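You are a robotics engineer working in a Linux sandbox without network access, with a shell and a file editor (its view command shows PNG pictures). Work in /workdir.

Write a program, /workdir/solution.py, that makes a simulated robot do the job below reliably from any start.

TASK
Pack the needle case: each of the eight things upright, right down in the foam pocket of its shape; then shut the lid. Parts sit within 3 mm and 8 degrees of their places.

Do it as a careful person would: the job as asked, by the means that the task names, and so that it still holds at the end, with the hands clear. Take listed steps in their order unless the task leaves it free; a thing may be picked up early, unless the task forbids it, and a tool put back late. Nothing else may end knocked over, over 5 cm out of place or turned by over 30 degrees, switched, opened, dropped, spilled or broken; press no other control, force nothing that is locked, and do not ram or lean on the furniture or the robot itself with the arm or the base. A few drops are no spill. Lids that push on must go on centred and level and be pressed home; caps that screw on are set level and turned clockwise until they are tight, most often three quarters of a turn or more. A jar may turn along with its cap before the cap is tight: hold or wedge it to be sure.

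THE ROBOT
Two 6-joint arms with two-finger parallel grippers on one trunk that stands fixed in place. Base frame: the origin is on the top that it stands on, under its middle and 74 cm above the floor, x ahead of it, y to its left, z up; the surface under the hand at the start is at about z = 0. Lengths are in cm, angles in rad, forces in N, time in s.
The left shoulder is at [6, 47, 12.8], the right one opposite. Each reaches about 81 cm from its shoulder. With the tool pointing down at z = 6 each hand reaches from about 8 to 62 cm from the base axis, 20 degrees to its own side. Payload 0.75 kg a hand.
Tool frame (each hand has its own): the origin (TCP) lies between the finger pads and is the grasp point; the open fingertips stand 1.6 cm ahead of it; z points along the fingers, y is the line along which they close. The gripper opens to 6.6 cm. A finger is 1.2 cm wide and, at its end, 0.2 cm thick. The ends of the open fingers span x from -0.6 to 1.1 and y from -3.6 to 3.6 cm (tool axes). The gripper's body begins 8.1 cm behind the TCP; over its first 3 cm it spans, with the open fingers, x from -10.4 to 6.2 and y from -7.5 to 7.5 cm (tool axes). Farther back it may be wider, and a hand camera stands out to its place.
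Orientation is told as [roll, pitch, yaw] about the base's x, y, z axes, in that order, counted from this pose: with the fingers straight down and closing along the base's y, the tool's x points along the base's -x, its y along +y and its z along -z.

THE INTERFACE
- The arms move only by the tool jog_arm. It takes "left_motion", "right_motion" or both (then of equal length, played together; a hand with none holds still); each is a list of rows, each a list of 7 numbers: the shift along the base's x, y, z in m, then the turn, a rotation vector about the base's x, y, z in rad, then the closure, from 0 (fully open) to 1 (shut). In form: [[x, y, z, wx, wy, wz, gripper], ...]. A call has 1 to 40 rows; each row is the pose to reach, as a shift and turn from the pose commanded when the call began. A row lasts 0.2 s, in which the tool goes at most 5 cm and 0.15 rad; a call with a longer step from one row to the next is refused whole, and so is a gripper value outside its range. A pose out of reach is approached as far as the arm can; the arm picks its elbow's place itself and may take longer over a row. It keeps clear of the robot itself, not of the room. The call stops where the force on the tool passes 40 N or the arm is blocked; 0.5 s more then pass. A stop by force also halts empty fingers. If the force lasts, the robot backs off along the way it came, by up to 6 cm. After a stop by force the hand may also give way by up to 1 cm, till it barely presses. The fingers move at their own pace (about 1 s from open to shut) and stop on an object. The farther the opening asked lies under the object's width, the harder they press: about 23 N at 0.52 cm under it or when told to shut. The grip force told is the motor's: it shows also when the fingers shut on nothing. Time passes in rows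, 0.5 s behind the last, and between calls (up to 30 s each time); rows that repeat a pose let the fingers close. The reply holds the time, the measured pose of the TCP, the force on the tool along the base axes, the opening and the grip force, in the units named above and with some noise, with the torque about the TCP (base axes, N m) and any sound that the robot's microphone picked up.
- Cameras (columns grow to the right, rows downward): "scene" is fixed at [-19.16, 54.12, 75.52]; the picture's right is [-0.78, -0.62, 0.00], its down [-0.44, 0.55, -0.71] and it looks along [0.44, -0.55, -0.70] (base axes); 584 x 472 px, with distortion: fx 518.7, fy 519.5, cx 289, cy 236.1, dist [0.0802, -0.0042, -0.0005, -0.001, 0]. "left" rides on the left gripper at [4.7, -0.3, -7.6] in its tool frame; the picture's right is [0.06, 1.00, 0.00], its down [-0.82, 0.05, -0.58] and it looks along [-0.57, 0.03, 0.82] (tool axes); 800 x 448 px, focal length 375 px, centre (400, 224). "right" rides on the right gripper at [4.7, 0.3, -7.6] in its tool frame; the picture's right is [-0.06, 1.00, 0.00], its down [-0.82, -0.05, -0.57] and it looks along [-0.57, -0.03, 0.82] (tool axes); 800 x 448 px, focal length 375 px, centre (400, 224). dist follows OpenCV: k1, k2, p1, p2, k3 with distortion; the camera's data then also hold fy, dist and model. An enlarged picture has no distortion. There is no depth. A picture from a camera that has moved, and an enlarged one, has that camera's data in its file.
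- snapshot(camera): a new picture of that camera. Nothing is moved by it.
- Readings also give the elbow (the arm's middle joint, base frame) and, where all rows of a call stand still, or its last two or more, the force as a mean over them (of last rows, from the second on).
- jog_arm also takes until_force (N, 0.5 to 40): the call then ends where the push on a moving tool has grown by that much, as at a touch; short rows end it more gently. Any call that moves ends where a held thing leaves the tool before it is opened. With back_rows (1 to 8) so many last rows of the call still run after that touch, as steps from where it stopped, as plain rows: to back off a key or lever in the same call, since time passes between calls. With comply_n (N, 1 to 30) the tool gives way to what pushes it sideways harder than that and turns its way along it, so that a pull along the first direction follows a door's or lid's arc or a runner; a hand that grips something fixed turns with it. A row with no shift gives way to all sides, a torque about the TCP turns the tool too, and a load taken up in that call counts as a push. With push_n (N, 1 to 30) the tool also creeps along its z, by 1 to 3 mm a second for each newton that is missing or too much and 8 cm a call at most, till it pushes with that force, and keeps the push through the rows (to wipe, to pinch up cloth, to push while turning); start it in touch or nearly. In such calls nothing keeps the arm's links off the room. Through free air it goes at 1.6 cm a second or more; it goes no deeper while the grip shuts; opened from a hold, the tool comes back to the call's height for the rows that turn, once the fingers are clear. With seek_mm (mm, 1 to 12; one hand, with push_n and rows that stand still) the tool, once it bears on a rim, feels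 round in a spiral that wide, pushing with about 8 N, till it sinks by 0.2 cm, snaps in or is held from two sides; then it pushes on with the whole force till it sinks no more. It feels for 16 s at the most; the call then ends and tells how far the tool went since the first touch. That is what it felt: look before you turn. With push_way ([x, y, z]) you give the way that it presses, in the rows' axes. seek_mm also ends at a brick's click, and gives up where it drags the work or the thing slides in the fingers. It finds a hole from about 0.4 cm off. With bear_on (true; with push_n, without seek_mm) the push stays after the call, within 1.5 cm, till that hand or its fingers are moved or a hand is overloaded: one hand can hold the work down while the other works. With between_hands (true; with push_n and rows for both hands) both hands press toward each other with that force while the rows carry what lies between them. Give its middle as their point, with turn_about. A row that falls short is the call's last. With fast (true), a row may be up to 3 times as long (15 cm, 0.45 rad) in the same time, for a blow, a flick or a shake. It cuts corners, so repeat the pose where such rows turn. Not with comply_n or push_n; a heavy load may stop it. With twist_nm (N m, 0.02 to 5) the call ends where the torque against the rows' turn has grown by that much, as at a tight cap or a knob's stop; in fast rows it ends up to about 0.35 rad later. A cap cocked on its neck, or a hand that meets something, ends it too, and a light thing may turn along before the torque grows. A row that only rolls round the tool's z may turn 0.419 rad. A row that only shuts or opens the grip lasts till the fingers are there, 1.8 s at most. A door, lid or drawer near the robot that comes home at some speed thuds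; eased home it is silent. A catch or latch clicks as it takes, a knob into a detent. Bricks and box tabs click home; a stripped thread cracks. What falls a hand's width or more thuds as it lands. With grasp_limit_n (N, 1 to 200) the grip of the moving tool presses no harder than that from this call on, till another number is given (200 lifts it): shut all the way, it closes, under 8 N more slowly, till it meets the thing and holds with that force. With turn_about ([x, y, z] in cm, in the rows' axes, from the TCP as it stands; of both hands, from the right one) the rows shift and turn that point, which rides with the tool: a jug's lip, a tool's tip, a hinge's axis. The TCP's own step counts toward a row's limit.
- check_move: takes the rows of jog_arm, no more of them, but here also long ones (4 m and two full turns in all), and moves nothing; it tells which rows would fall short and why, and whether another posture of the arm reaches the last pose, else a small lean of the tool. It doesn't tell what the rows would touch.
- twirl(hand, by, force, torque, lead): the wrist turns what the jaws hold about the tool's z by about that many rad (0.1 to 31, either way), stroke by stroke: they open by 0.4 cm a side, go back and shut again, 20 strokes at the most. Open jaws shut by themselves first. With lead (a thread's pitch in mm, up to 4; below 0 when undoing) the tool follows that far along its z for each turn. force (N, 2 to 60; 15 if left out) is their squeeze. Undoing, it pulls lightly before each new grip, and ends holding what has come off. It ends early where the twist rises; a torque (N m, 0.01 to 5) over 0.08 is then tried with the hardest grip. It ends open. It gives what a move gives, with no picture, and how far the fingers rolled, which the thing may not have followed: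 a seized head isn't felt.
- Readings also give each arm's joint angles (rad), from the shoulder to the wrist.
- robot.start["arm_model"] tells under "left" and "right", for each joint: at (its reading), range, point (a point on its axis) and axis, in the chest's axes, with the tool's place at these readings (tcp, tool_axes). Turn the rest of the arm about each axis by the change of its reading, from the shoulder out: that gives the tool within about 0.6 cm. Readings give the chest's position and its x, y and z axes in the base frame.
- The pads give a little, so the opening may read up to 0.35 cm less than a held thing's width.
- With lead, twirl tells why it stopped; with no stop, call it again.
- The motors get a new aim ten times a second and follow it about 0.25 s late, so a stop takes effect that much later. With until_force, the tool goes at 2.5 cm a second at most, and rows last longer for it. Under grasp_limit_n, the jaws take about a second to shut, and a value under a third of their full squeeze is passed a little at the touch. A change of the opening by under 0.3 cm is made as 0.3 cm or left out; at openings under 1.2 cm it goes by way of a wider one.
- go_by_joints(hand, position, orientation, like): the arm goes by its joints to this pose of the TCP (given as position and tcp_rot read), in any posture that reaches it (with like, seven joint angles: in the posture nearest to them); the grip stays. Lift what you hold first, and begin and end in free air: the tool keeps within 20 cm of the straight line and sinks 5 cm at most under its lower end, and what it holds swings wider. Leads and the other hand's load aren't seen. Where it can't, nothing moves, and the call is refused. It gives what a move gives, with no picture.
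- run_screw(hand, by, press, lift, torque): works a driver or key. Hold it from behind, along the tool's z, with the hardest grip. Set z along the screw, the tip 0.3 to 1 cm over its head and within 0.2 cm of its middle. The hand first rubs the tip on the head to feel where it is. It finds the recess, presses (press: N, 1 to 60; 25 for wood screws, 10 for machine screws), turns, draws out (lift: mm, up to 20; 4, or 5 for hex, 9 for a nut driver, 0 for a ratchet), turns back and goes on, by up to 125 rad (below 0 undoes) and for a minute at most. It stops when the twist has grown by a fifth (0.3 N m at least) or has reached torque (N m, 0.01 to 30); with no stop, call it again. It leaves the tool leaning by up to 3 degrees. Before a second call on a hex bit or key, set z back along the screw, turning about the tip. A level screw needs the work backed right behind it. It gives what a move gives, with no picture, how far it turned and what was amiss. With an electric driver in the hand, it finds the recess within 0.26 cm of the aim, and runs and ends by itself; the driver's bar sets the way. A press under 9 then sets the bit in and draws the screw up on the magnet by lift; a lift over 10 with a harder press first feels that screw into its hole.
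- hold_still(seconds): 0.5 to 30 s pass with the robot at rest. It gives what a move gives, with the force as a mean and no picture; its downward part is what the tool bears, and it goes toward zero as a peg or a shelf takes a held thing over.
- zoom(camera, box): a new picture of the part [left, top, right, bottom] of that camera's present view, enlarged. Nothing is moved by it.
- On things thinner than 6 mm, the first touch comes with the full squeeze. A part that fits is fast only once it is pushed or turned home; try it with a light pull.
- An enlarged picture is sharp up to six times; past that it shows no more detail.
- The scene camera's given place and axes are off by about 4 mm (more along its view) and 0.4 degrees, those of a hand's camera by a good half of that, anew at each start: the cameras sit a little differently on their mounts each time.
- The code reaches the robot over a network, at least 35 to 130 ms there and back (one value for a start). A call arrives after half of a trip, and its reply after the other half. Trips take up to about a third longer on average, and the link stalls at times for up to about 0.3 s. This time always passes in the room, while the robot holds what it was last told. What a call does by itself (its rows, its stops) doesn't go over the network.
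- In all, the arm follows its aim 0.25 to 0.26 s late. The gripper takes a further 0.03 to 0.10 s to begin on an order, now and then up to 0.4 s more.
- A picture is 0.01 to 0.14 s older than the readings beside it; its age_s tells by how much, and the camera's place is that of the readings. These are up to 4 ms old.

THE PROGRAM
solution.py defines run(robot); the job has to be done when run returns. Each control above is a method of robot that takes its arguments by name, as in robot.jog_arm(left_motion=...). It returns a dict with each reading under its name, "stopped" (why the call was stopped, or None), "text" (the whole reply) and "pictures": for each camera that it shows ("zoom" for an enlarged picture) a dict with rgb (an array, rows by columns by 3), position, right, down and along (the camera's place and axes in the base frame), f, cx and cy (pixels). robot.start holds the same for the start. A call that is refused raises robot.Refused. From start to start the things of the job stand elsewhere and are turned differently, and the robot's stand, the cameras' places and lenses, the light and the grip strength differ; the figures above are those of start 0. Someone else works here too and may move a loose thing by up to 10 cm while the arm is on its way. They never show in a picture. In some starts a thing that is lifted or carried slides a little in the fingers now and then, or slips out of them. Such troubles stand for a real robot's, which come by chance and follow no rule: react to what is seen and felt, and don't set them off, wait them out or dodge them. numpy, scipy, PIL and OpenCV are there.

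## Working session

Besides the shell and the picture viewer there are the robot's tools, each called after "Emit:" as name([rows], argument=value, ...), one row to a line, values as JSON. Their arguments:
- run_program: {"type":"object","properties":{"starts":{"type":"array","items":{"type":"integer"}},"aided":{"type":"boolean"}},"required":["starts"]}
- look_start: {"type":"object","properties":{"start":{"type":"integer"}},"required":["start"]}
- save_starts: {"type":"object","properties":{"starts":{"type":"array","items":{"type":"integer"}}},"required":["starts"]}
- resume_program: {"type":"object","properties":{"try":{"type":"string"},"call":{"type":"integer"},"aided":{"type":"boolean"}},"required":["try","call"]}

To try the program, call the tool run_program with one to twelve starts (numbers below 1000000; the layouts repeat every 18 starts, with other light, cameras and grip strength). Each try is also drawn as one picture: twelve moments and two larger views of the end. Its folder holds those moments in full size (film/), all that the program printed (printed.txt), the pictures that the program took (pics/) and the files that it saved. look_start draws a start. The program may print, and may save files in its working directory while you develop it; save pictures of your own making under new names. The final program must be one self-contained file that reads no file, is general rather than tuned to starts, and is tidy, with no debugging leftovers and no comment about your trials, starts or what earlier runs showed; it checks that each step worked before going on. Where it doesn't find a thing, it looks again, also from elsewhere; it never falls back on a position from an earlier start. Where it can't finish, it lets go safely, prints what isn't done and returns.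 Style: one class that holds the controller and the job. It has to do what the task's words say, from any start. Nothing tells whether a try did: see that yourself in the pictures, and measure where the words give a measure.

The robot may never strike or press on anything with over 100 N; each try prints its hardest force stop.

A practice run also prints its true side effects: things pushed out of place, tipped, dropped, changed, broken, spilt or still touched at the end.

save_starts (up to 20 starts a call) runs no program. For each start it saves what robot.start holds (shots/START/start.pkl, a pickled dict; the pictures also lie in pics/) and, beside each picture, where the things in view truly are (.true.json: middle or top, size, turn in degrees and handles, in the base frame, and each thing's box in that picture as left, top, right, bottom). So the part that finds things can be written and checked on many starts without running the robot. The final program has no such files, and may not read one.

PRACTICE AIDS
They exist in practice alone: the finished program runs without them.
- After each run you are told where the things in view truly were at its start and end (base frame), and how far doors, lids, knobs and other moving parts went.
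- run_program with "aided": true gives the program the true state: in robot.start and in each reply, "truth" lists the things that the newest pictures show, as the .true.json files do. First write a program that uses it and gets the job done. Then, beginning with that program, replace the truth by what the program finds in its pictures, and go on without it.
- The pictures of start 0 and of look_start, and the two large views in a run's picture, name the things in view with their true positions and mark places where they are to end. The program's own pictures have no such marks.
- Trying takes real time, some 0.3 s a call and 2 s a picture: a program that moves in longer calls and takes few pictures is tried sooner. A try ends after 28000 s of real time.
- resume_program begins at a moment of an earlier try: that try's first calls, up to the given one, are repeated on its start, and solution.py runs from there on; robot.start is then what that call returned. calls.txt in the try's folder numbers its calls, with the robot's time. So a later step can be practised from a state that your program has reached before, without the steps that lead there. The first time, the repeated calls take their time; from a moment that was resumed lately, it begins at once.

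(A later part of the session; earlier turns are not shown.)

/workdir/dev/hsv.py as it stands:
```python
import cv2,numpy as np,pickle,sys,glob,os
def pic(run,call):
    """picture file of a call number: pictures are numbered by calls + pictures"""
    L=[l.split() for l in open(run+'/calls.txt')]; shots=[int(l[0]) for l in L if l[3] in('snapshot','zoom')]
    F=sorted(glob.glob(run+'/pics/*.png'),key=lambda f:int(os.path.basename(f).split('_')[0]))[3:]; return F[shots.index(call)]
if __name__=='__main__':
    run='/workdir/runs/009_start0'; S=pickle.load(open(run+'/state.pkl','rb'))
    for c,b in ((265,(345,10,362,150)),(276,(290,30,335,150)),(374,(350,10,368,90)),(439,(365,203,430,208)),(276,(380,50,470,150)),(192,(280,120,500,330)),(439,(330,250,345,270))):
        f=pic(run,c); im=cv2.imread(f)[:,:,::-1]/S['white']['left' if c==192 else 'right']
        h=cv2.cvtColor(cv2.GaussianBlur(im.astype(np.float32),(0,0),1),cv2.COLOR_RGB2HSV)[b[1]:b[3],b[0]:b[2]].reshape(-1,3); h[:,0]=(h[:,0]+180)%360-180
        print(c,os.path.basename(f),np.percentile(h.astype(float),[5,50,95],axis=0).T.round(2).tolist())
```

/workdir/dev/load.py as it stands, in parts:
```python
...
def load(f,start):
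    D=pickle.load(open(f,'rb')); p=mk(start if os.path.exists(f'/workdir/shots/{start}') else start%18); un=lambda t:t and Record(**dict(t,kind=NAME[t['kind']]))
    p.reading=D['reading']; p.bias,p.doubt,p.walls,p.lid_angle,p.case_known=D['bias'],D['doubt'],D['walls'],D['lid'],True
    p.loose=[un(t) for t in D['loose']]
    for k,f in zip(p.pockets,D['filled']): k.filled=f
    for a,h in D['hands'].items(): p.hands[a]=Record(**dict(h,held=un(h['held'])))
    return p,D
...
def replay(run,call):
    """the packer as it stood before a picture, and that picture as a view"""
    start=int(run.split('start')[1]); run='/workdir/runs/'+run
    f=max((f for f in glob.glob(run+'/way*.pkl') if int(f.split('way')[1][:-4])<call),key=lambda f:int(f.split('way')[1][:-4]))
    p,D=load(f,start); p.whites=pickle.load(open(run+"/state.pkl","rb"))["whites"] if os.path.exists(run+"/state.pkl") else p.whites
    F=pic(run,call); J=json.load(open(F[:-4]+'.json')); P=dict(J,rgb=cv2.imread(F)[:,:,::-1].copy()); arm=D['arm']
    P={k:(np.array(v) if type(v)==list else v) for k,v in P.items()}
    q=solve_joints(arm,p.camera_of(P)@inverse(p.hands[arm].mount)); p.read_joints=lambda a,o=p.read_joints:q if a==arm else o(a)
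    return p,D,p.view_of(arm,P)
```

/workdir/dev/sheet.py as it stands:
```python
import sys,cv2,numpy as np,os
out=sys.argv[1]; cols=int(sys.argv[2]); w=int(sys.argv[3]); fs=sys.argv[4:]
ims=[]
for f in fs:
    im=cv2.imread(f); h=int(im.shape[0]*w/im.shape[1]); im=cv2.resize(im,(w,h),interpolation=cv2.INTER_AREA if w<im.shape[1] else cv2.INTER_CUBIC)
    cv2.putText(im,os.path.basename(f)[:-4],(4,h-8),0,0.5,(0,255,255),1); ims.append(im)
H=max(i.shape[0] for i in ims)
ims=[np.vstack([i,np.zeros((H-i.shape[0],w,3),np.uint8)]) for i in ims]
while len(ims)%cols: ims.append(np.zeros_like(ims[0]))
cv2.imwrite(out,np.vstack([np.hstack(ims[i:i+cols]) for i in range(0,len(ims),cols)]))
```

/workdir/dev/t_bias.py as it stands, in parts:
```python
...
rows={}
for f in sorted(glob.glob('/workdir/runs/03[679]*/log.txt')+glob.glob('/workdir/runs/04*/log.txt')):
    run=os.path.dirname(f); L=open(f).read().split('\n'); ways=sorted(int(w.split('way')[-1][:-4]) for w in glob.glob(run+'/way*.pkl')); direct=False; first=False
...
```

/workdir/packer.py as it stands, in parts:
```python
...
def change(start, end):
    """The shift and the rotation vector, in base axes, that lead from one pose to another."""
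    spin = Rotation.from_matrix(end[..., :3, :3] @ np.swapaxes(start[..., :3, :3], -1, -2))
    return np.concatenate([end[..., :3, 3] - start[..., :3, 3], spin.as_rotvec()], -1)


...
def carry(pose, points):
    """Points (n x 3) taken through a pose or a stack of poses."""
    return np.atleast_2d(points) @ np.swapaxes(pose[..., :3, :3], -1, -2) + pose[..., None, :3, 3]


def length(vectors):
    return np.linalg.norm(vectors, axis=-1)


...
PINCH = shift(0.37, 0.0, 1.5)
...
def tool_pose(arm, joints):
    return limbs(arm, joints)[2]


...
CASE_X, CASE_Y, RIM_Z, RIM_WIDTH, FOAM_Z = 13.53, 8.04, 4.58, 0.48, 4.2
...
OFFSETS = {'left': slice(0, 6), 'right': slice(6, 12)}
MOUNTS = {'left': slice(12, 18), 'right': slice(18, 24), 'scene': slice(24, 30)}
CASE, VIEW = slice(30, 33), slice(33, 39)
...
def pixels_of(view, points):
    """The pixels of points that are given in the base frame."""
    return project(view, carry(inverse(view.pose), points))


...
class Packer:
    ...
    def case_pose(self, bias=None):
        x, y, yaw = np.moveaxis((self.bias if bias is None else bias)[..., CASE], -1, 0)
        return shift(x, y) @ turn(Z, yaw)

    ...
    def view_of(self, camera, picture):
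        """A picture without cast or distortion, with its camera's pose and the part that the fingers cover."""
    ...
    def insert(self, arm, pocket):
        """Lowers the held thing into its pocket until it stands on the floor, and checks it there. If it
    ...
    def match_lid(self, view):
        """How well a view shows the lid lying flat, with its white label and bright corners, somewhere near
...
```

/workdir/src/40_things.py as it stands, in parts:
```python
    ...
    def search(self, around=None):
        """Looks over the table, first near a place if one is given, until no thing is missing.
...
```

```bash
cd /workdir; sed -n '/=== LID/,$p' runs/044_start2031/log.txt | grep -v "Setback\| at press" | head -40 | cut -c1-200; sed -n '443,470p' runs/044_start2031/calls.txt | tr '\n' ';'; cat dev/lid.py
```

```text
[443] === LID
[447] LID 2.5
[456] LID 2.1
[457] LID 2.5
[465] LID 2.1
[466] LID 1.8
[467] LID 2.5
[476] LID 1.8
[477] LID 2.5
[484] LID 2.3
[485] LID 2.5
[518] LID 1.9
[519] LID 2.5
[534] LID 2.2
[535] LID 2.5
[544] LID 2.0
[545] LID 2.5
[563] LID 2.3
[564] LID 1.9
[565] LID -0.0
[565] TEXT ['heard: click']
Not done: the lid is not shut.
[670] END [1, 1, 1, 1, 1, 1, 1, 1] False setbacks 26 cpu 76
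443 946.2 s zoom;444 948.5 s jog_arm;445 956.1 s jog_arm;446 961.3 s jog_arm;447 967.0 s jog_arm;448 969.8 s jog_arm;449 978.6 s jog_arm;450 980.0 s jog_arm;451 980.1 s snapshot;452 982.3 s jog_arm;453 988.3 s jog_arm;454 989.8 s jog_arm;455 991.2 s jog_arm;456 992.6 s jog_arm;457 995.8 s jog_arm;458 997.2 s jog_arm;459 998.6 s jog_arm;460 1004.6 s jog_arm;461 1004.8 s snapshot;462 1006.3 s jog_arm;463 1012.4 s jog_arm;464 1013.8 s jog_arm;465 1015.2 s jog_arm;466 1016.6 s jog_arm;467 1019.8 s jog_arm;468 1021.4 s jog_arm;469 1027.5 s jog_arm;470 1027.6 s snapshot;import sys; sys.path.insert(0,'/workdir/dev')
from wrap import *
class L(Dev):
    pics=False; rec=None
    def search(s,*a): pass
    def check(s,*a): pass
    def look_at(s,*a): pass
    def calibrate(s,arm,count): super().calibrate(arm,4)
    def match_lid(s,view):
        sc,P=super().match_lid(view); s.rec.append('%s %.2f %s'%(view.camera,sc,change(s.case_pose(),P)[[0,1,5]]*[1,1,57])); return sc,P
    def drive(s,arm,path,free=True,may_stop=False):
        super().drive(arm,path,free,may_stop)
        if may_stop:
            h=(s.tool(arm)@PINCH)[2,3]; f=s.reading[arm+'_ft_force']
            s.rec.append('%.0f/%.2f%s%s'%(f[2],h,'C' if 'click' in s.reading['text'] else '','STOP' if s.reading['stopped'] else ''))
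def run(robot):
    d=L(robot); d.rec=[]
    d.survey()
    for k in d.pockets: k.filled=True
    d.loose=[t for t in d.loose]
    for i in range(3):
        d.attempt(d.shut_lid); d.rec.append('|')
        if d.shut: break
    for arm in ARMS: d.attempt(d.free_hand,arm); d.attempt(d.park,arm)
    print('LID',d.shut,*d.rec)
```

```bash
cd /workdir/dev; cat > /tmp/b.py <<'EOF'
import sys; sys.path.insert(0,'/workdir/dev')
from load import *
np.set_printoptions(precision=3,suppress=True,linewidth=200)
run='/workdir/runs/044_start2031'
W=sorted(int(w.split('way')[-1][:-4]) for w in glob.glob(run+'/way*.pkl'))
for w in [w for w in W if w>395 and w<480]+[W[15],W[25]]:
    D=pickle.load(open(f'{run}/way{w}.pkl','rb')); T=tool_pose(D['arm'],D['way'][-1])@PINCH
    print(w,D['arm'],'goal',T[:3,3].round(1),T[:3,2].round(2),'off',D['bias'][OFFSETS[D['arm']]],'case',D['bias'][CASE].round(2),'gap',D['reading'][D['arm']+'_finger_gap'])
EOF
python3 /tmp/b.py; cd ..; ls runs/044_start2031/film; python3 dev/sheet.py v/a.jpg 3 600 $(ls runs/044_start2031/film/*.png | tail -6)
```

```text
403 right goal [ 27.6 -42.   22.5] [ 0. -0. -1.] off [-0.012 -0.002  0.002  0.04  -0.008  0.018] case [36.67 -4.95  0.28] gap 3.0
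405 left goal [18.1 -1.1 14.5] [ 0.69  0.19 -0.7 ] off [-0.024  0.001  0.006  0.077 -0.009 -0.032] case [36.67 -4.95  0.28] gap 3.98
411 left goal [27.6 42.  22.5] [ 0.  0. -1.] off [-0.024  0.001  0.006  0.077 -0.009 -0.032] case [36.69 -5.01  0.28] gap 6.58
414 right goal [27.6 -8.  12.9] [ 0.19  0.52 -0.83] off [-0.012 -0.002  0.002  0.04  -0.008  0.018] case [36.69 -5.01  0.28] gap 3.0
418 right goal [ 38.  -11.4  14.6] [-0.25  0.64 -0.73] off [-0.012 -0.002  0.002  0.04  -0.008  0.018] case [36.69 -5.01  0.28] gap 6.58
421 right goal [47.3 -8.6 15.5] [ 0.17  0.57 -0.8 ] off [-0.012 -0.002  0.002  0.04  -0.008  0.018] case [36.67 -5.02  0.28] gap 6.58
424 right goal [ 27.6 -42.   22.5] [ 0. -0. -1.] off [-0.012 -0.002  0.002  0.04  -0.008  0.018] case [36.67 -5.01  0.28] gap 6.58
426 left goal [ 21.9 -13.2  12.8] [ 0.63 -0.16 -0.76] off [-0.024  0.001  0.006  0.077 -0.009 -0.032] case [36.67 -5.01  0.28] gap 6.58
430 left goal [27.6 42.  22.5] [ 0.  0. -1.] off [-0.024  0.002  0.005  0.077 -0.009 -0.032] case [36.69 -5.02  0.28] gap 6.58
432 right goal [ 31.7 -13.   12.8] [ 0.44  0.17 -0.88] off [-0.013 -0.002  0.002  0.04  -0.008  0.018] case [36.69 -5.02  0.28] gap 6.58
436 right goal [32.3 -7.8 14.8] [ 0.59 -0.26 -0.76] off [-0.013 -0.002  0.002  0.04  -0.008  0.018] case [36.69 -5.01  0.28] gap 6.58
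439 right goal [ 49.7 -13.1  12.6] [-0.02  0.46 -0.89] off [-0.013 -0.002  0.002  0.04  -0.007  0.018] case [36.68 -5.01  0.28] gap 6.58
444 right goal [ 27.6 -42.   22.5] [ 0. -0. -1.] off [-0.013 -0.002  0.002  0.04  -0.007  0.018] case [36.68 -5.01  0.28] gap 6.58
445 left goal [34.  14.4 14.3] [ 0.17 -0.61 -0.77] off [-0.024  0.002  0.004  0.077 -0.009 -0.032] case [36.68 -5.01  0.28] gap 0.0
448 left goal [27.6 42.  22.5] [ 0.  0. -1.] off [-0.024  0.002  0.004  0.077 -0.009 -0.032] case [36.68 -5.01  0.28] gap 0.0
452 right goal [ 39.2 -13.8  10.6] [-0.   -0.01 -1.  ] off [-0.013 -0.002  0.002  0.04  -0.007  0.018] case [37.22 -7.68  0.31] gap 0.0
459 right goal [ 27.6 -42.   22.5] [ 0. -0. -1.] off [-0.013 -0.002  0.002  0.04  -0.007  0.018] case [37.22 -7.68  0.31] gap 1.6
462 right goal [ 39.1 -13.8  10.6] [ 0.05  0.02 -1.  ] off [-0.013 -0.002  0.002  0.04  -0.007  0.018] case [37.22 -7.68  0.31] gap 0.0
468 right goal [ 27.6 -42.   22.5] [ 0. -0. -1.] off [-0.013 -0.002  0.002  0.04  -0.007  0.018] case [37.22 -7.68  0.31] gap 1.6
471 right goal [ 39.2 -13.8  10.6] [-0.01 -0.   -1.  ] off [-0.013 -0.002  0.002  0.04  -0.007  0.018] case [37.22 -7.68  0.31] gap 0.0
478 right goal [ 27.6 -42.   22.5] [ 0. -0. -1.] off [-0.013 -0.002  0.002  0.04  -0.007  0.018] case [37.22 -7.68  0.31] gap 1.6
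46 right goal [ 27.6 -42.   22.5] [ 0. -0. -1.] off [-0.012 -0.002  0.002  0.04  -0.008  0.02 ] case [36.72 -5.08  0.27] gap 6.61
126 left goal [50.6 17.5  5.1] [ 0.11 -0.72 -0.69] off [-0.025  0.001  0.005  0.077 -0.009 -0.032] case [36.7  -5.07  0.27] gap 1.51
00_0s.png
01_88s.png
02_213s.png
03_382s.png
04_657s.png
05_866s.png
06_1103s.png
07_1251s.png
08_1378s.png
09_1443s.png
10_1509s.png
11_1574s.png
```

View /workdir/v/a.jpg

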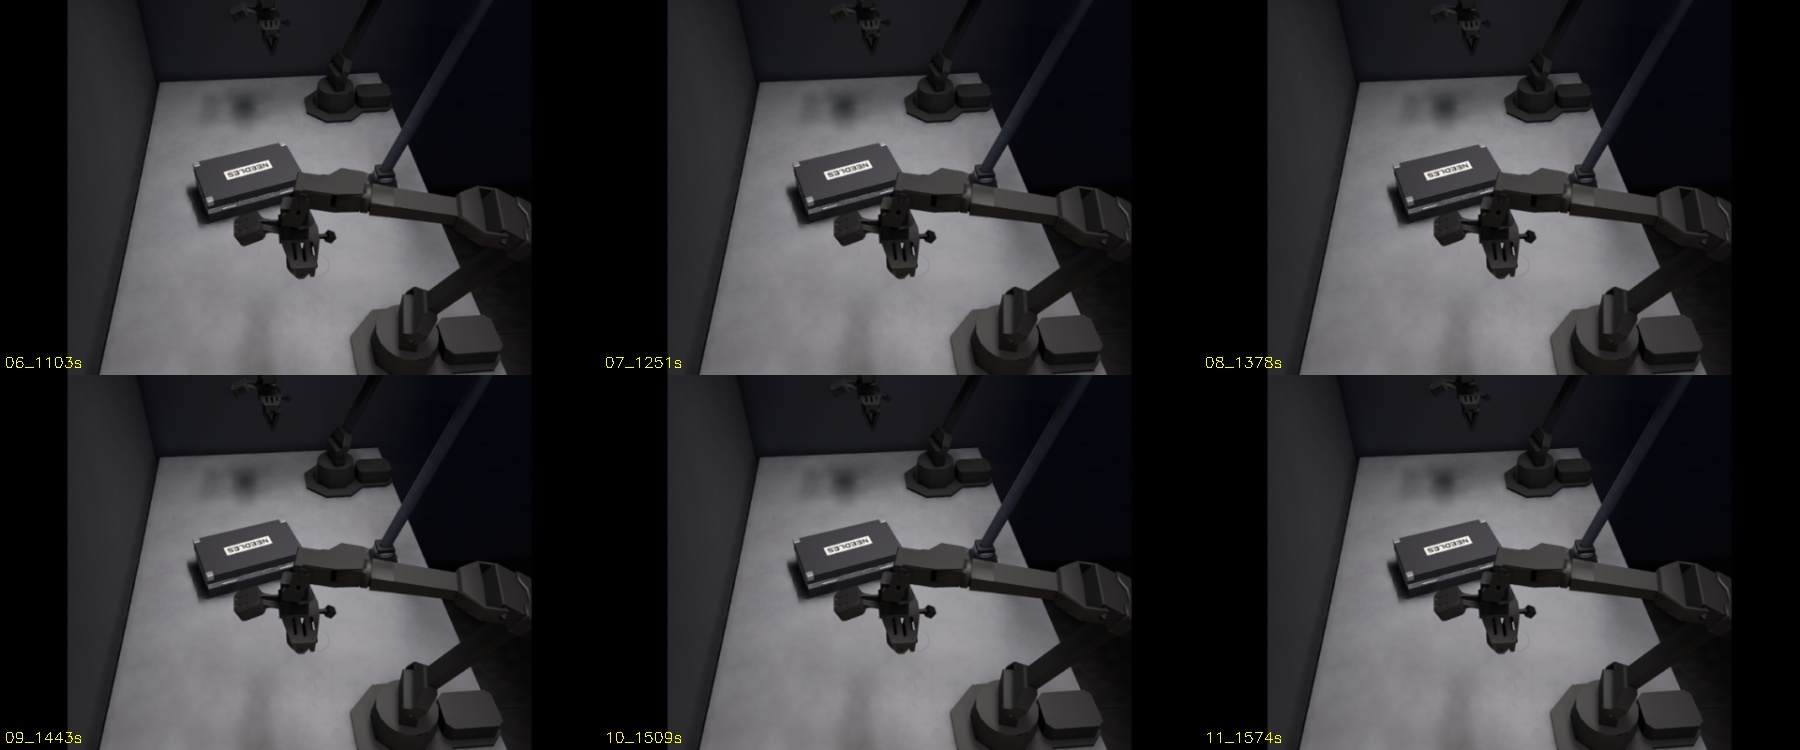

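```bash
cd /workdir/dev; cat > /tmp/b.py <<'EOF'
import sys; sys.path.insert(0,'/workdir/dev')
from load import *
np.set_printoptions(precision=3,suppress=True,linewidth=200)
run='/workdir/runs/044_start2031'
W=sorted(int(w.split('way')[-1][:-4]) for w in glob.glob(run+'/way*.pkl')); last=None
for w in W:
    b=pickle.load(open(f'{run}/way{w}.pkl','rb'))['bias'][MOUNTS['scene']]
    if last is None or np.abs((b-last)*[1,1,1,80,80,80]).max()>.15: print(w,b)
    last=b
p,D=load(run+'/way448.pkl',2031); p.whites=pickle.load(open(run+'/state.pkl','rb'))['whites']
F=pic(run,451); J=json.load(open(F[:-4]+'.json')); P={a:(np.array(b) if type(b)==list else b) for a,b in J.items()}; P['rgb']=cv2.imread(F)[:,:,::-1].copy()
v=p.view_of('scene',P); sc,pose=p.match_lid(v); print(sc,change(p.case_pose(),pose))
im=v.image[:,:,::-1].clip(0,255).astype(np.uint8); im=cv2.resize(im,None,fx=3,fy=3)
for C,col in((p.case_pose(),(0,255,0)),(pose,(0,0,255))):
    for hx,hy in((CASE_X,CASE_Y),(6.5,1.8)):
        uv=pixels_of(v,carry(C,np.array([[hx,hy,8.3],[-hx,hy,8.3],[-hx,-hy,8.3],[hx,-hy,8.3]])))
        cv2.polylines(im,[((uv+.5)*3).astype(np.int32)],True,col,1)
cv2.imwrite('/workdir/v/a.jpg',im[400:1000,350:1150])
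EOF
python3 /tmp/b.py; grep "case scene" ../runs/044_start2031/log.txt | cut -c1-160 | head
```

```text
2 [0. 0. 0. 0. 0. 0.]
103 [ 0.151 -0.244  0.285  0.006 -0.     0.002]
221 [ 0.238 -0.25   0.662  0.006 -0.001  0.003]
251 [ 0.32  -0.247  0.898  0.006 -0.002  0.002]
0.9277663826942444 [ 0.536 -2.663  0.     0.     0.     0.03 ]
[6] case scene False 93 545 cam [0. 0. 0. 0. 0. 0.] case [0. 0. 0.]
[49] case scene False 83 162 cam [0. 0. 0. 0. 0. 0.] case [0. 0. 0.]
[71] case scene False 82 150 cam [0. 0. 0. 0. 0. 0.] case [0. 0. 0.]
[158] case scene False 72 154 cam [0. 0. 0. 0. 0. 0.] case [0. 0. 0.]
```

View /workdir/v/a.jpg

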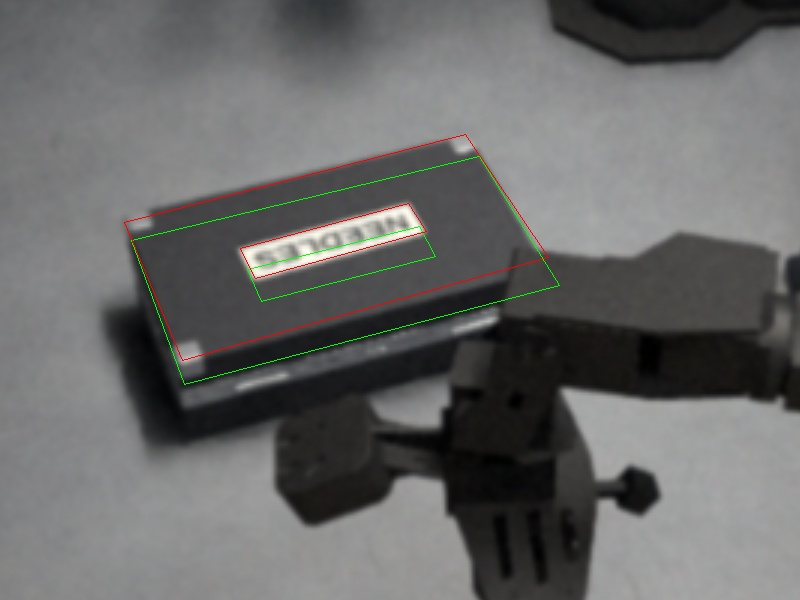

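```bash
cd /workdir/dev; cat > /tmp/b.py <<'EOF'
import sys; sys.path.insert(0,'/workdir/dev')
from load import *
import re
np.set_printoptions(precision=2,suppress=True,linewidth=200)
E=[]
for run in sorted(glob.glob('/workdir/runs/03[679]*')+glob.glob('/workdir/runs/04[0234]*')):
    L=open(run+'/log.txt').read(); m=re.search(r'\[(\d+)\] === LID',L)
    if not m: continue
    n=int(m[1]); snaps=[int(l.split()[0]) for l in open(run+'/calls.txt') if l.split()[3]=='snapshot' and int(l.split()[0])>n]
    if not snaps or 'scene' not in pic(run,snaps[0]): continue
    W=[w for w in sorted(int(w.split('way')[-1][:-4]) for w in glob.glob(run+'/way*.pkl')) if w<snaps[0]]
    p,D=load(run+f'/way{W[-1]}.pkl',int(run.split('start')[1])); p.whites=pickle.load(open(run+'/state.pkl','rb'))['whites']
    F=pic(run,snaps[0]); J=json.load(open(F[:-4]+'.json')); P={a:(np.array(b) if type(b)==list else b) for a,b in J.items()}; P['rgb']=cv2.imread(F)[:,:,::-1].copy()
    out=[]
    for k in (1,0):
        p.bias[MOUNTS['scene']]*=k; sc,pose=p.match_lid(p.view_of('scene',P)); out+=[sc,length(change(p.case_pose(),pose)*[1,1,1,0,0,10])]
    e=[float(x) for x in re.findall(r'err([\d.]+)',re.search(r'obs scene.*',L)[0])]
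    E.append(out+[np.median(e)])
    if out[1]>1 or np.median(e)>.8: print(run[-13:],int(run.split('start')[1])%18,np.array(E[-1]))
print(len(E),np.percentile(E,[0,50,90,100],axis=0))
EOF
python3 /tmp/b.py
```

```text
036_start2003 5 [0.94 0.   0.94 0.67 1.1 ]
036_start2005 7 [0.92 0.   0.92 0.95 0.95]
037_start2010 12 [0.95 6.44 0.95 5.6  0.45]
040_start2021 5 [0.95 0.   0.95 2.49 1.2 ]
042_start3011 5 [0.92 0.3  0.92 0.67 1.3 ]
044_start2031 15 [0.93 2.73 0.93 0.99 0.9 ]
42 [[0.87 0.   0.87 0.   0.1 ]
 [0.93 0.3  0.93 0.73 0.5 ]
 [0.95 0.52 0.95 1.64 0.89]
 [0.95 6.44 0.95 5.6  1.3 ]]
```

```bash
cd /workdir && ls && wc -l src/*.py && cat src/70_lid.py
```

```text
__pycache__
dev
packer.py
pics
runs
shots
solution.py
src
start0
v
  351 src/00_head.py
  121 src/10_pictures.py
  253 src/20_motion.py
  259 src/30_seeing.py
  305 src/40_things.py
  112 src/50_plan.py
  228 src/60_handling.py
  106 src/70_lid.py
   79 src/90_run.py
 1814 total

    # ------------------------------------------------------------------------------------------ the lid

    def swing_lid(self):
        """Pushes the lid over with shut fingers that follow its outside."""
        count, angles = 3000, np.linspace(LID_OPEN + 0.25, 0.15, 25)
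        x, inset, yaw = self.random.uniform([-11, 1.0, 0], [11, 2.5, 2 * np.pi], (count, 3)).T[..., None]
        leans = self.random.normal(size=(2, count, 1, 6)) * [0, 0, 0, 1, 1, 0]
        leans *= self.random.uniform(0, 0.6, (count, 1, 1))
        share = np.linspace(0, 1, len(angles))[:, None]
        strokes = nudge(leans[0] * (1 - share) + 0.6 * leans[1] * share) @ turn(Z, yaw) @ DOWN
        strokes[..., :3, 3] = (self.lid_pose(angles) @ shift(x, inset - LID_LENGTH, LID_DEPTH + 0.2))[..., :3, 3]
        strokes = strokes @ inverse(PINCH)
        facing = -(strokes[..., :3, Z] * self.lid_pose(angles)[:, :3, Z]).sum(-1)
        basic = 4 * np.maximum(0.55 - facing.min(1), 0) + (0.15 * np.abs(x) + np.abs(inset - 2))[:, 0]
        options = []
        for arm in ARMS:
            joints = solve_joints(arm, strokes)
            good = (reserve(joints).min(1) > 0.05) & (np.abs(np.diff(joints, axis=1)).max((1, 2)) < 0.12)
            good = np.flatnonzero(good)[:400]
            gaps, boxes = np.zeros((len(good), len(angles))), self.room_boxes() + self.case_boxes() + self.thing_boxes()
            prices = (basic[good] + self.strain(arm, strokes[good], gaps, boxes).mean(1)
                      + self.strain(arm, strokes[good, 0], gaps[:, 0], self.obstacles()))
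            options += [(price, arm, index) for price, index in zip(prices, good) if np.isfinite(price)]
        if not options:
            raise self.Trouble('no hand can reach behind the lid')
        _, arm, index = min(options)
        self.set_gap(arm, 0)
        self.travel(arm, strokes[index, 0])
        self.drive(arm, solve_joints(arm, strokes[index, 1:]), free=False)
        self.lid_angle = 0.0
        self.retreat(arm, HOVER @ self.tool(arm))

    def match_lid(self, view):
        """How well a view shows the lid lying flat, with its white label and bright corners, somewhere near
        the case's last place. Gives the best score up to one, and the case's pose for it."""
        cell, brightness = 0.3, view.image.mean(2)
        x, y = np.meshgrid(cell * np.arange(-44, 45), cell * np.arange(-26, 27), indexing='ij')
        pattern = (np.abs(x) < 6.5) * (np.abs(y) < 1.8) + 0.7 * (np.abs(x) > CASE_X - 1.7) * (np.abs(y) > CASE_Y - 1.7)
        points = grid(cell * np.arange(-94, 95), cell * np.arange(-76, 77), [HINGE[Z, 3] + LID_DEPTH + 0.2])
        matches = []
        for frame in self.case_pose() @ turn(Z, np.arange(-0.6, 0.61, 0.03)):
            flat = sample(brightness, pixels_of(view, carry(frame, points)).reshape(189, -1, 2))
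            flat = cv2.morphologyEx(flat, cv2.MORPH_CLOSE, np.ones((3, 3)))
            scores = cv2.matchTemplate(flat, pattern.astype(np.float32), cv2.TM_CCOEFF_NORMED)
            _, score, _, (column, row) = cv2.minMaxLoc(scores)
            matches.append((score, frame @ shift(cell * (row - 50), cell * (column - 50))))
        return max(matches, key=lambda match: match[0])

    def locate_lid(self):
        """Whether one of the cameras sees that the lid is down. If so, the case is taken to be there."""
        for camera in ('scene',) + ARMS:
            for arm in ARMS:
                self.park(arm)
            if camera == 'scene':
                view = self.look(camera)
            else:
                targets = carry(self.case_pose(), grid(range(-18, 19, 4), range(-14, 15, 4), [9]))
                poses, seen = self.viewpoints(camera, targets, 30, 45)
                view = self.visit(camera, poses, seen.mean(1))
            score, pose = self.match_lid(view)
            if score > 0.75:
                if length(change(self.case_pose(), pose) * [1, 1, 1, 0, 0, 10]) > 1:
                    self.put_case(pose)
                return True
        return False

    def press_lid(self):
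        """Presses on the front of the lid, ever harder, until its catch clicks. Without a click it counts as
        shut only if it lies flat under the hardest push."""
        count = 1500
        x, azimuth, lean, yaw = self.random.uniform([-5, 0, 0, 0], [5, 2 * np.pi, 0.7, 2 * np.pi], (count, 4)).T
        poses = (self.lid_pose(0.0) @ shift(x, 1.6 - LID_LENGTH, LID_DEPTH) @ turn(Z, azimuth) @ turn(Y, lean)
                 @ turn(Z, yaw) @ DOWN @ inverse(PINCH))
        prices = {arm: self.strain(arm, shift(z=2.5) @ poses, np.zeros(count), self.obstacles())
                  + np.where(reserve(solve_joints(arm, shift(z=-8) @ poses)) > 0, 0, np.inf)
                  + 8 * lean ** 2 + 0.3 * np.abs(x) for arm in ARMS}
        arm = min(ARMS, key=lambda arm: prices[arm].min())
        if np.isinf(prices[arm].min()):
            raise self.Trouble('no hand can reach the front of the lid')
        pose = poses[prices[arm].argmin()]
        self.set_gap(arm, 0)
        self.travel(arm, shift(z=2.5) @ pose)
        self.settle(arm, shift(z=1.5) @ pose, 0.2)
        for depth in np.arange(0.3, 8.0, 0.5):
            path = solve_joints(arm, shift(z=np.array([0.5, 0.25, 0]) - depth) @ pose)
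            self.drive(arm, path, free=False, may_stop=True)
            height, stopped = change(pose @ PINCH, self.tool(arm) @ PINCH)[Z], bool(self.reading['stopped'])
            self.shut = 'click' in self.reading['text'] or (stopped and abs(height) < 0.4)
            if self.shut or stopped or height < -0.6:
                break
        heights = np.linspace(height if stopped else -depth, 2.5, 12)
        self.drive(arm, solve_joints(arm, shift(z=heights) @ pose), free=False)
        if not self.shut:
            raise self.Trouble('the catch of the lid does not take')

    def shut_lid(self):
        """Checks once more that every thing sits right, swings the lid down and presses it home."""
        if self.lid_angle:
            for pocket in self.pockets:
                self.check(pocket, self.look_at(self.seated(pocket)))
            self.swing_lid()
        if not self.locate_lid():
            self.lid_angle = LID_OPEN
            raise self.Trouble('the lid did not come down')
        self.press_lid()
```

```bash
cd /workdir && cat src/60_handling.py
```

```text
    # ------------------------------------------------------------------------------------------ taking and placing

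    def hold(self, arm, thing, grip, taking):
        """The tool's pose and the gap with which to take or leave a thing in this grip."""
        (price,), (pose,), (gap,) = self.holds(arm, thing, [grip], taking, thing, leeway=0.25)
        if np.isinf(price):
            raise self.Trouble(f'the {arm} hand has no room for the {thing.kind.name}')
        return pose, gap

    def is_near(self, arm, pose):
        miss = change(self.tool(arm) @ PINCH, pose @ PINCH)
        return length(miss[:3]) < 1.6 and length(miss[3:]) < 0.35

    def holding(self, arm):
        return self.hands[arm].held is not None and self.reading[arm + '_finger_gap'] > 0.8

    def present_grip(self, arm):
        """The grip that a hand really has on what it holds."""
        held = self.hands[arm].held
        return Record(pose=inverse(held.pose), width=held.grip.width, price=0)

    def take(self, arm, thing, grip):
        """Comes up to a thing, measures it afresh, grips it and lifts it."""
        pose, gap = self.hold(arm, thing, grip, True)
        for _ in range(4):
            self.set_gap(arm, gap)
            self.travel(arm, self.before(pose))
            view = self.look(arm)
            self.watch_case(view)
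            same = [new for new in self.observe(view, thing) if new.kind is thing.kind
                    and length(middle(new) - middle(thing)) < 12]
            if not same:
                self.loose = [other for other in self.loose if other is not thing]
                raise self.Trouble(f'the {thing.kind.name} is not where it was')
            thing = min(same, key=lambda new: length(middle(new) - middle(thing)))
            if not thing.sure:
                raise self.Trouble(f'the {thing.kind.name} seems to have fallen over')
            pose, gap = self.hold(arm, thing, grip, True)
            if self.is_near(arm, self.before(pose)):
                break
        else:
            raise self.Trouble(f'the {thing.kind.name} does not stay in one place')
        self.set_gap(arm, gap)
        start = self.before(pose)
        self.settle(arm, start, 0.25)
        self.settle(arm, moved(start, 0.45 * change(start, pose)), 0.2)
        thing.sure = False
        self.glide(arm, pose, 0.4, free=False)
        miss = change(self.tool(arm) @ PINCH, pose @ PINCH)[:3]
        if miss @ pose[:3, Z] > 0.7 or length(miss) > 1.2:
            raise self.Trouble(f'the fingers met something at the {thing.kind.name}')
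        self.settle(arm, pose, 0.12, tries=2)
        if not -0.6 < self.set_gap(arm, 0) - grip.width < 0.4:
            raise self.Trouble(f'the fingers did not close on the {thing.kind.name}')
        held = self.hands[arm].held = Record(kind=thing.kind, grip=grip, pose=inverse(grip.pose))
        self.loose = [other for other in self.loose if other is not thing]
        standing = pose @ held.pose
        standing[:2, 3] += change(pose @ PINCH, self.tool(arm) @ PINCH)[:2] * 0.5
        view = self.look_closer(view, Record(kind=held.kind, pose=view.pose @ inverse(view.mount) @ held.pose))
        fit = self.fit_thing([view], held.kind, [(standing, 0)], shift(*standing[:3, 3]),
                             [0.3, 0.3, 0.06, 0.008, 0.008, 0.04], 0.6)
        held.pose = held.anchor = view.mount @ inverse(view.pose) @ (fit.pose if fit.score > 0.6 else standing)
        self.retreat(arm, HOVER @ self.tool(arm))

    def measure_held(self, arm):
        """Looks how the thing lies in the fingers; it may have slid or swung. Tells whether it showed well."""
        held = self.hands[arm].held
        if not self.holding(arm):
            raise self.Trouble(f'the {held.kind.name} has left the fingers')
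        view = self.look(arm)
        self.watch_case(view)
        view = self.look_closer(view, Record(kind=held.kind, pose=view.pose @ inverse(view.mount) @ held.pose))
        tool = view.pose @ inverse(view.mount)
        pinch = shift(*(tool @ PINCH)[:3, 3]) @ turn(Z, np.arctan2(-tool[X, Y], tool[Y, Y]))
        guesses = [(pinch @ shift(z=-slide) @ turn(Y, swing) @ inverse(pinch) @ tool @ held.anchor,
                    0.05 * abs(swing) + 0.02 * abs(slide))
                   for swing, slide in grid([0, -0.2, 0.2, -0.45, 0.45, -0.8, 0.8], [0, 0.8, -1.2])]
        slid = self.fit_thing([view], held.kind, guesses[:1], pinch, [0.05, 0.04, 0.3, 0.006, 0.012, 0.006], 0)
        shifted = self.fit_thing([view], held.kind, guesses, pinch, [0.3, 0.08, 0.5, 0.02, 0.15, 0.02], 1.0,
                                 tries=3 if slid.share > 0.7 else 8, edges=0.6)
        slipped = (shifted.fitting > 1.15 * slid.fitting + 5
                   or (shifted.score > slid.score + 0.04 and shifted.fitting > slid.fitting))
        fit = shifted if slipped else slid
        if fit.score < 0.65 and (fit.fitting < 50 or fit.share < 0.7):
            return False
        held.pose = inverse(tool) @ fit.pose
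        if slipped:
            held.anchor = held.pose
        return True

    def bring(self, arm, goal, exactly=True):
        """Carries the held thing to above a goal. Gives the tool's pose that will put it there."""
        held, seen = self.hands[arm].held, False
        for _ in range(5):
            pose, _ = self.hold(arm, goal, self.present_grip(arm), False)
            if seen and self.is_near(arm, self.above(pose)):
                return pose
            self.travel(arm, self.above(pose))
            seen = self.measure_held(arm) or not exactly
        raise self.Trouble(f'the {held.kind.name} is not seen to stay still in the fingers')

    def above(self, pose):
        """The pose from which the hand lowers a thing."""
        return HOVER @ pose if self.support((pose @ PINCH)[:3, 3]) else shift(z=2.0) @ pose

    def let_go(self, arm):
        """Opens the fingers a little, draws them back and opens them wide."""
        hand = self.hands[arm]
        self.set_gap(arm, max(self.reading[arm + '_finger_gap'], hand.held.grip.width) + LEAVING_ROOM)
        hand.held = None
        self.retreat(arm, self.before(self.tool(arm)))

    def set_down(self, arm, goal, sure=True):
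        """Puts the held thing on the table."""
        pose = self.bring(arm, goal, exactly=False)
        self.settle(arm, shift(z=0.6) @ pose, 0.15)
        self.glide(arm, shift(z=-0.15) @ pose, 0.25, free=False)
        self.loose.append(Record(kind=goal.kind, pose=self.tool(arm) @ self.hands[arm].held.pose, seen=0, sure=sure))
        self.let_go(arm)

    def lay_down(self, arm):
        """Lowers the held thing where it is, and lets go."""
        held = self.hands[arm].held
        corners = carry(self.tool(arm) @ held.pose, (CORNERS + [0, 0, 1]) * held.kind.half)
        self.glide(arm, shift(z=(self.support(corners) - corners[:, Z]).max()) @ self.tool(arm), 0.25, free=False)
        self.let_go(arm)

    def press(self, arm, pose, height):
        """Lowers the held thing to a height over the tool pose that seats it. If it catches, it is pressed
        lightly and rocked in small circles. Tells whether it got there."""
        self.glide(arm, shift(z=height - 0.3) @ pose, 0.25, free=False)
        for radius in (0.2, 0.35, None):
            above = change(pose @ PINCH, self.tool(arm) @ PINCH)[Z]
            if above < height + 0.25 or radius is None:
                return above < height + 0.25
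            angles, swell = np.arange(1, 25) * np.pi / 4, np.sqrt(np.abs(np.sin(np.linspace(0.3, np.pi, 24))))
            steps = swell[:, None] * np.c_[radius * np.cos(angles), radius * np.sin(angles), np.zeros((24, 3)),
                                           0.03 * np.sin(0.7 * angles)]
            centre = shift(z=max(height - 0.3, above - 0.7)) @ pose @ PINCH
            self.drive(arm, solve_joints(arm, moved(centre, steps) @ inverse(PINCH)), free=False)

    @staticmethod
    def dodge(pocket, pose):
        """Whether a thing at this pose has tipped off the pocket's edge. If so, the aim moves away from that edge."""
        lean = pose[:3, Z] * [1, 1, 0]
        tipped = 0.05 < length(lean) < 0.5
        if tipped:
            pocket.aside = 0.8 * pocket.aside + 0.18 * lean / length(lean)
        return tipped

    def insert(self, arm, pocket):
        """Lowers the held thing into its pocket until it stands on the floor, and checks it there. If it
        catches, it is lifted, measured again and tried a little to the side. The brush has to be seen to be
        down, for it can swing in the fingers with one end still on the edge."""
        depth, entries, guesses, pose = FOAM_Z - pocket.seat[Z, 3], 0, 0, None
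        for _ in range(6):
            last, pose = pose, self.bring(arm, self.seated(pocket))
            if last is not None and not self.dodge(pocket, last @ self.hands[arm].held.pose):
                guesses += 1
            pose = shift(*pocket.aside + turn(Z, 2.4 * guesses)[:3, X] * 0.09 * np.sqrt(guesses)) @ pose
            self.settle(arm, shift(z=depth + 0.45) @ pose, 0.05)
            self.doubt[CASE, CASE] += np.diag([0.05, 0.05, 0.003]) ** 2
            if self.press(arm, pose, depth - 0.6):
                entries += 1
                pose[:2, 3] += change(pose @ PINCH, self.tool(arm) @ PINCH)[:2] / 2
                down = self.press(arm, pose, 0) and pocket.kind is not BRUSH
                if down or entries == 4 or self.sits_right(pocket, [self.look_down(arm, pocket)]):
                    break
            self.glide(arm, HOVER @ pose, 0.5)
        else:
            self.case_doubted = True
            raise self.Trouble(f'the {pocket.kind.name} does not go into its pocket')
        self.let_go(arm)
        pocket.filled = True
        self.check(pocket, self.look_down(arm, pocket))

    def look_down(self, arm, pocket):
        """Takes an enlarged picture of a pocket from the hand that is over it."""
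        view = self.look(arm)
        self.fit_case(view)
        return self.look_closer(view, self.seated(pocket))

    def sits_right(self, pocket, views):
        """Whether views show the thing right down and upright in its pocket. It could also stand too high, or
        a long one could have caught on the edge with one end."""
        kind, seat = pocket.kind, self.seated(pocket).pose
        guesses = [(shift(z=rise) @ seat, 0.02 * rise) for rise in (0, 0.6, 1.2, 2.2)]
        for tilt in (-0.19, -0.09, 0.09, 0.19) if kind.turns == 2 else ():
            end = shift(x=np.sign(tilt) * kind.half[X], z=0.8)
            guesses.append((seat @ end @ turn(Y, tilt) @ inverse(end), 0.02))
        fit = self.fit_thing(views, kind, guesses, seat, [0.1, 0.1, 0.5, 0.06, 0.06, 0.04], 0.4, pocket,
                             tries=len(guesses) - 2)
        miss, highest = change(seat, fit.pose), carry(fit.pose, pocket_edge(kind)[0])[:, Z].max() - seat[Z, 3]
        return (fit.score > 0.65 and length(miss[:2]) < 0.3 and -0.27 < miss[Z] < 0.22 and highest < 0.3
                and length(miss[3:5]) < 0.1)

    def inspect(self, pocket):
        """Whether the thing sits right in two new views from different sides."""
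        views = []
        for _ in range(2):
            views.append(self.look_at(self.seated(pocket), views))
        return self.sits_right(pocket, views)

    def check(self, pocket, view):
        """Checks a pocket in a view, and in doubt from two more sides. A thing that sits badly counts as loose."""
        if not self.sits_right(pocket, [view]) and not self.inspect(pocket):
            thing = self.seated(pocket)
            pocket.filled, thing.seen, thing.sure = False, 0, False
            self.upset.add(thing.kind.name)
            self.loose.append(thing)
            raise self.Trouble(f'the {pocket.kind.name} does not sit right in its pocket')

    def free_hand(self, arm):
        """Sets down what a hand holds, and draws it back."""
        hand = self.hands[arm]
        if self.holding(arm):
            self.retreat(arm, HOVER @ self.tool(arm))
            kind, grip, here = hand.held.kind, self.present_grip(arm), self.tool(arm)[:3, 3]
            goals = [Record(kind=kind, pose=place @ lying, price=5 * steps + 0.1 * length(place[:3, 3] - here))
                     for place in self.free_places(hand.held, 50) for lying, steps in resting(kind)]
            goal = min(goals, key=lambda goal: goal.price + self.holds(arm, goal, [grip], False)[0][0])
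            self.set_down(arm, goal, sure=False)
        else:
            hand.held = None
            self.set_gap(arm, max(hand.gap, self.reading[arm + '_finger_gap'] + TAKING_ROOM * (not hand.gap)))
            if self.tool(arm)[Z, 3] < 9:
                self.retreat(arm, self.before(self.tool(arm)))
```

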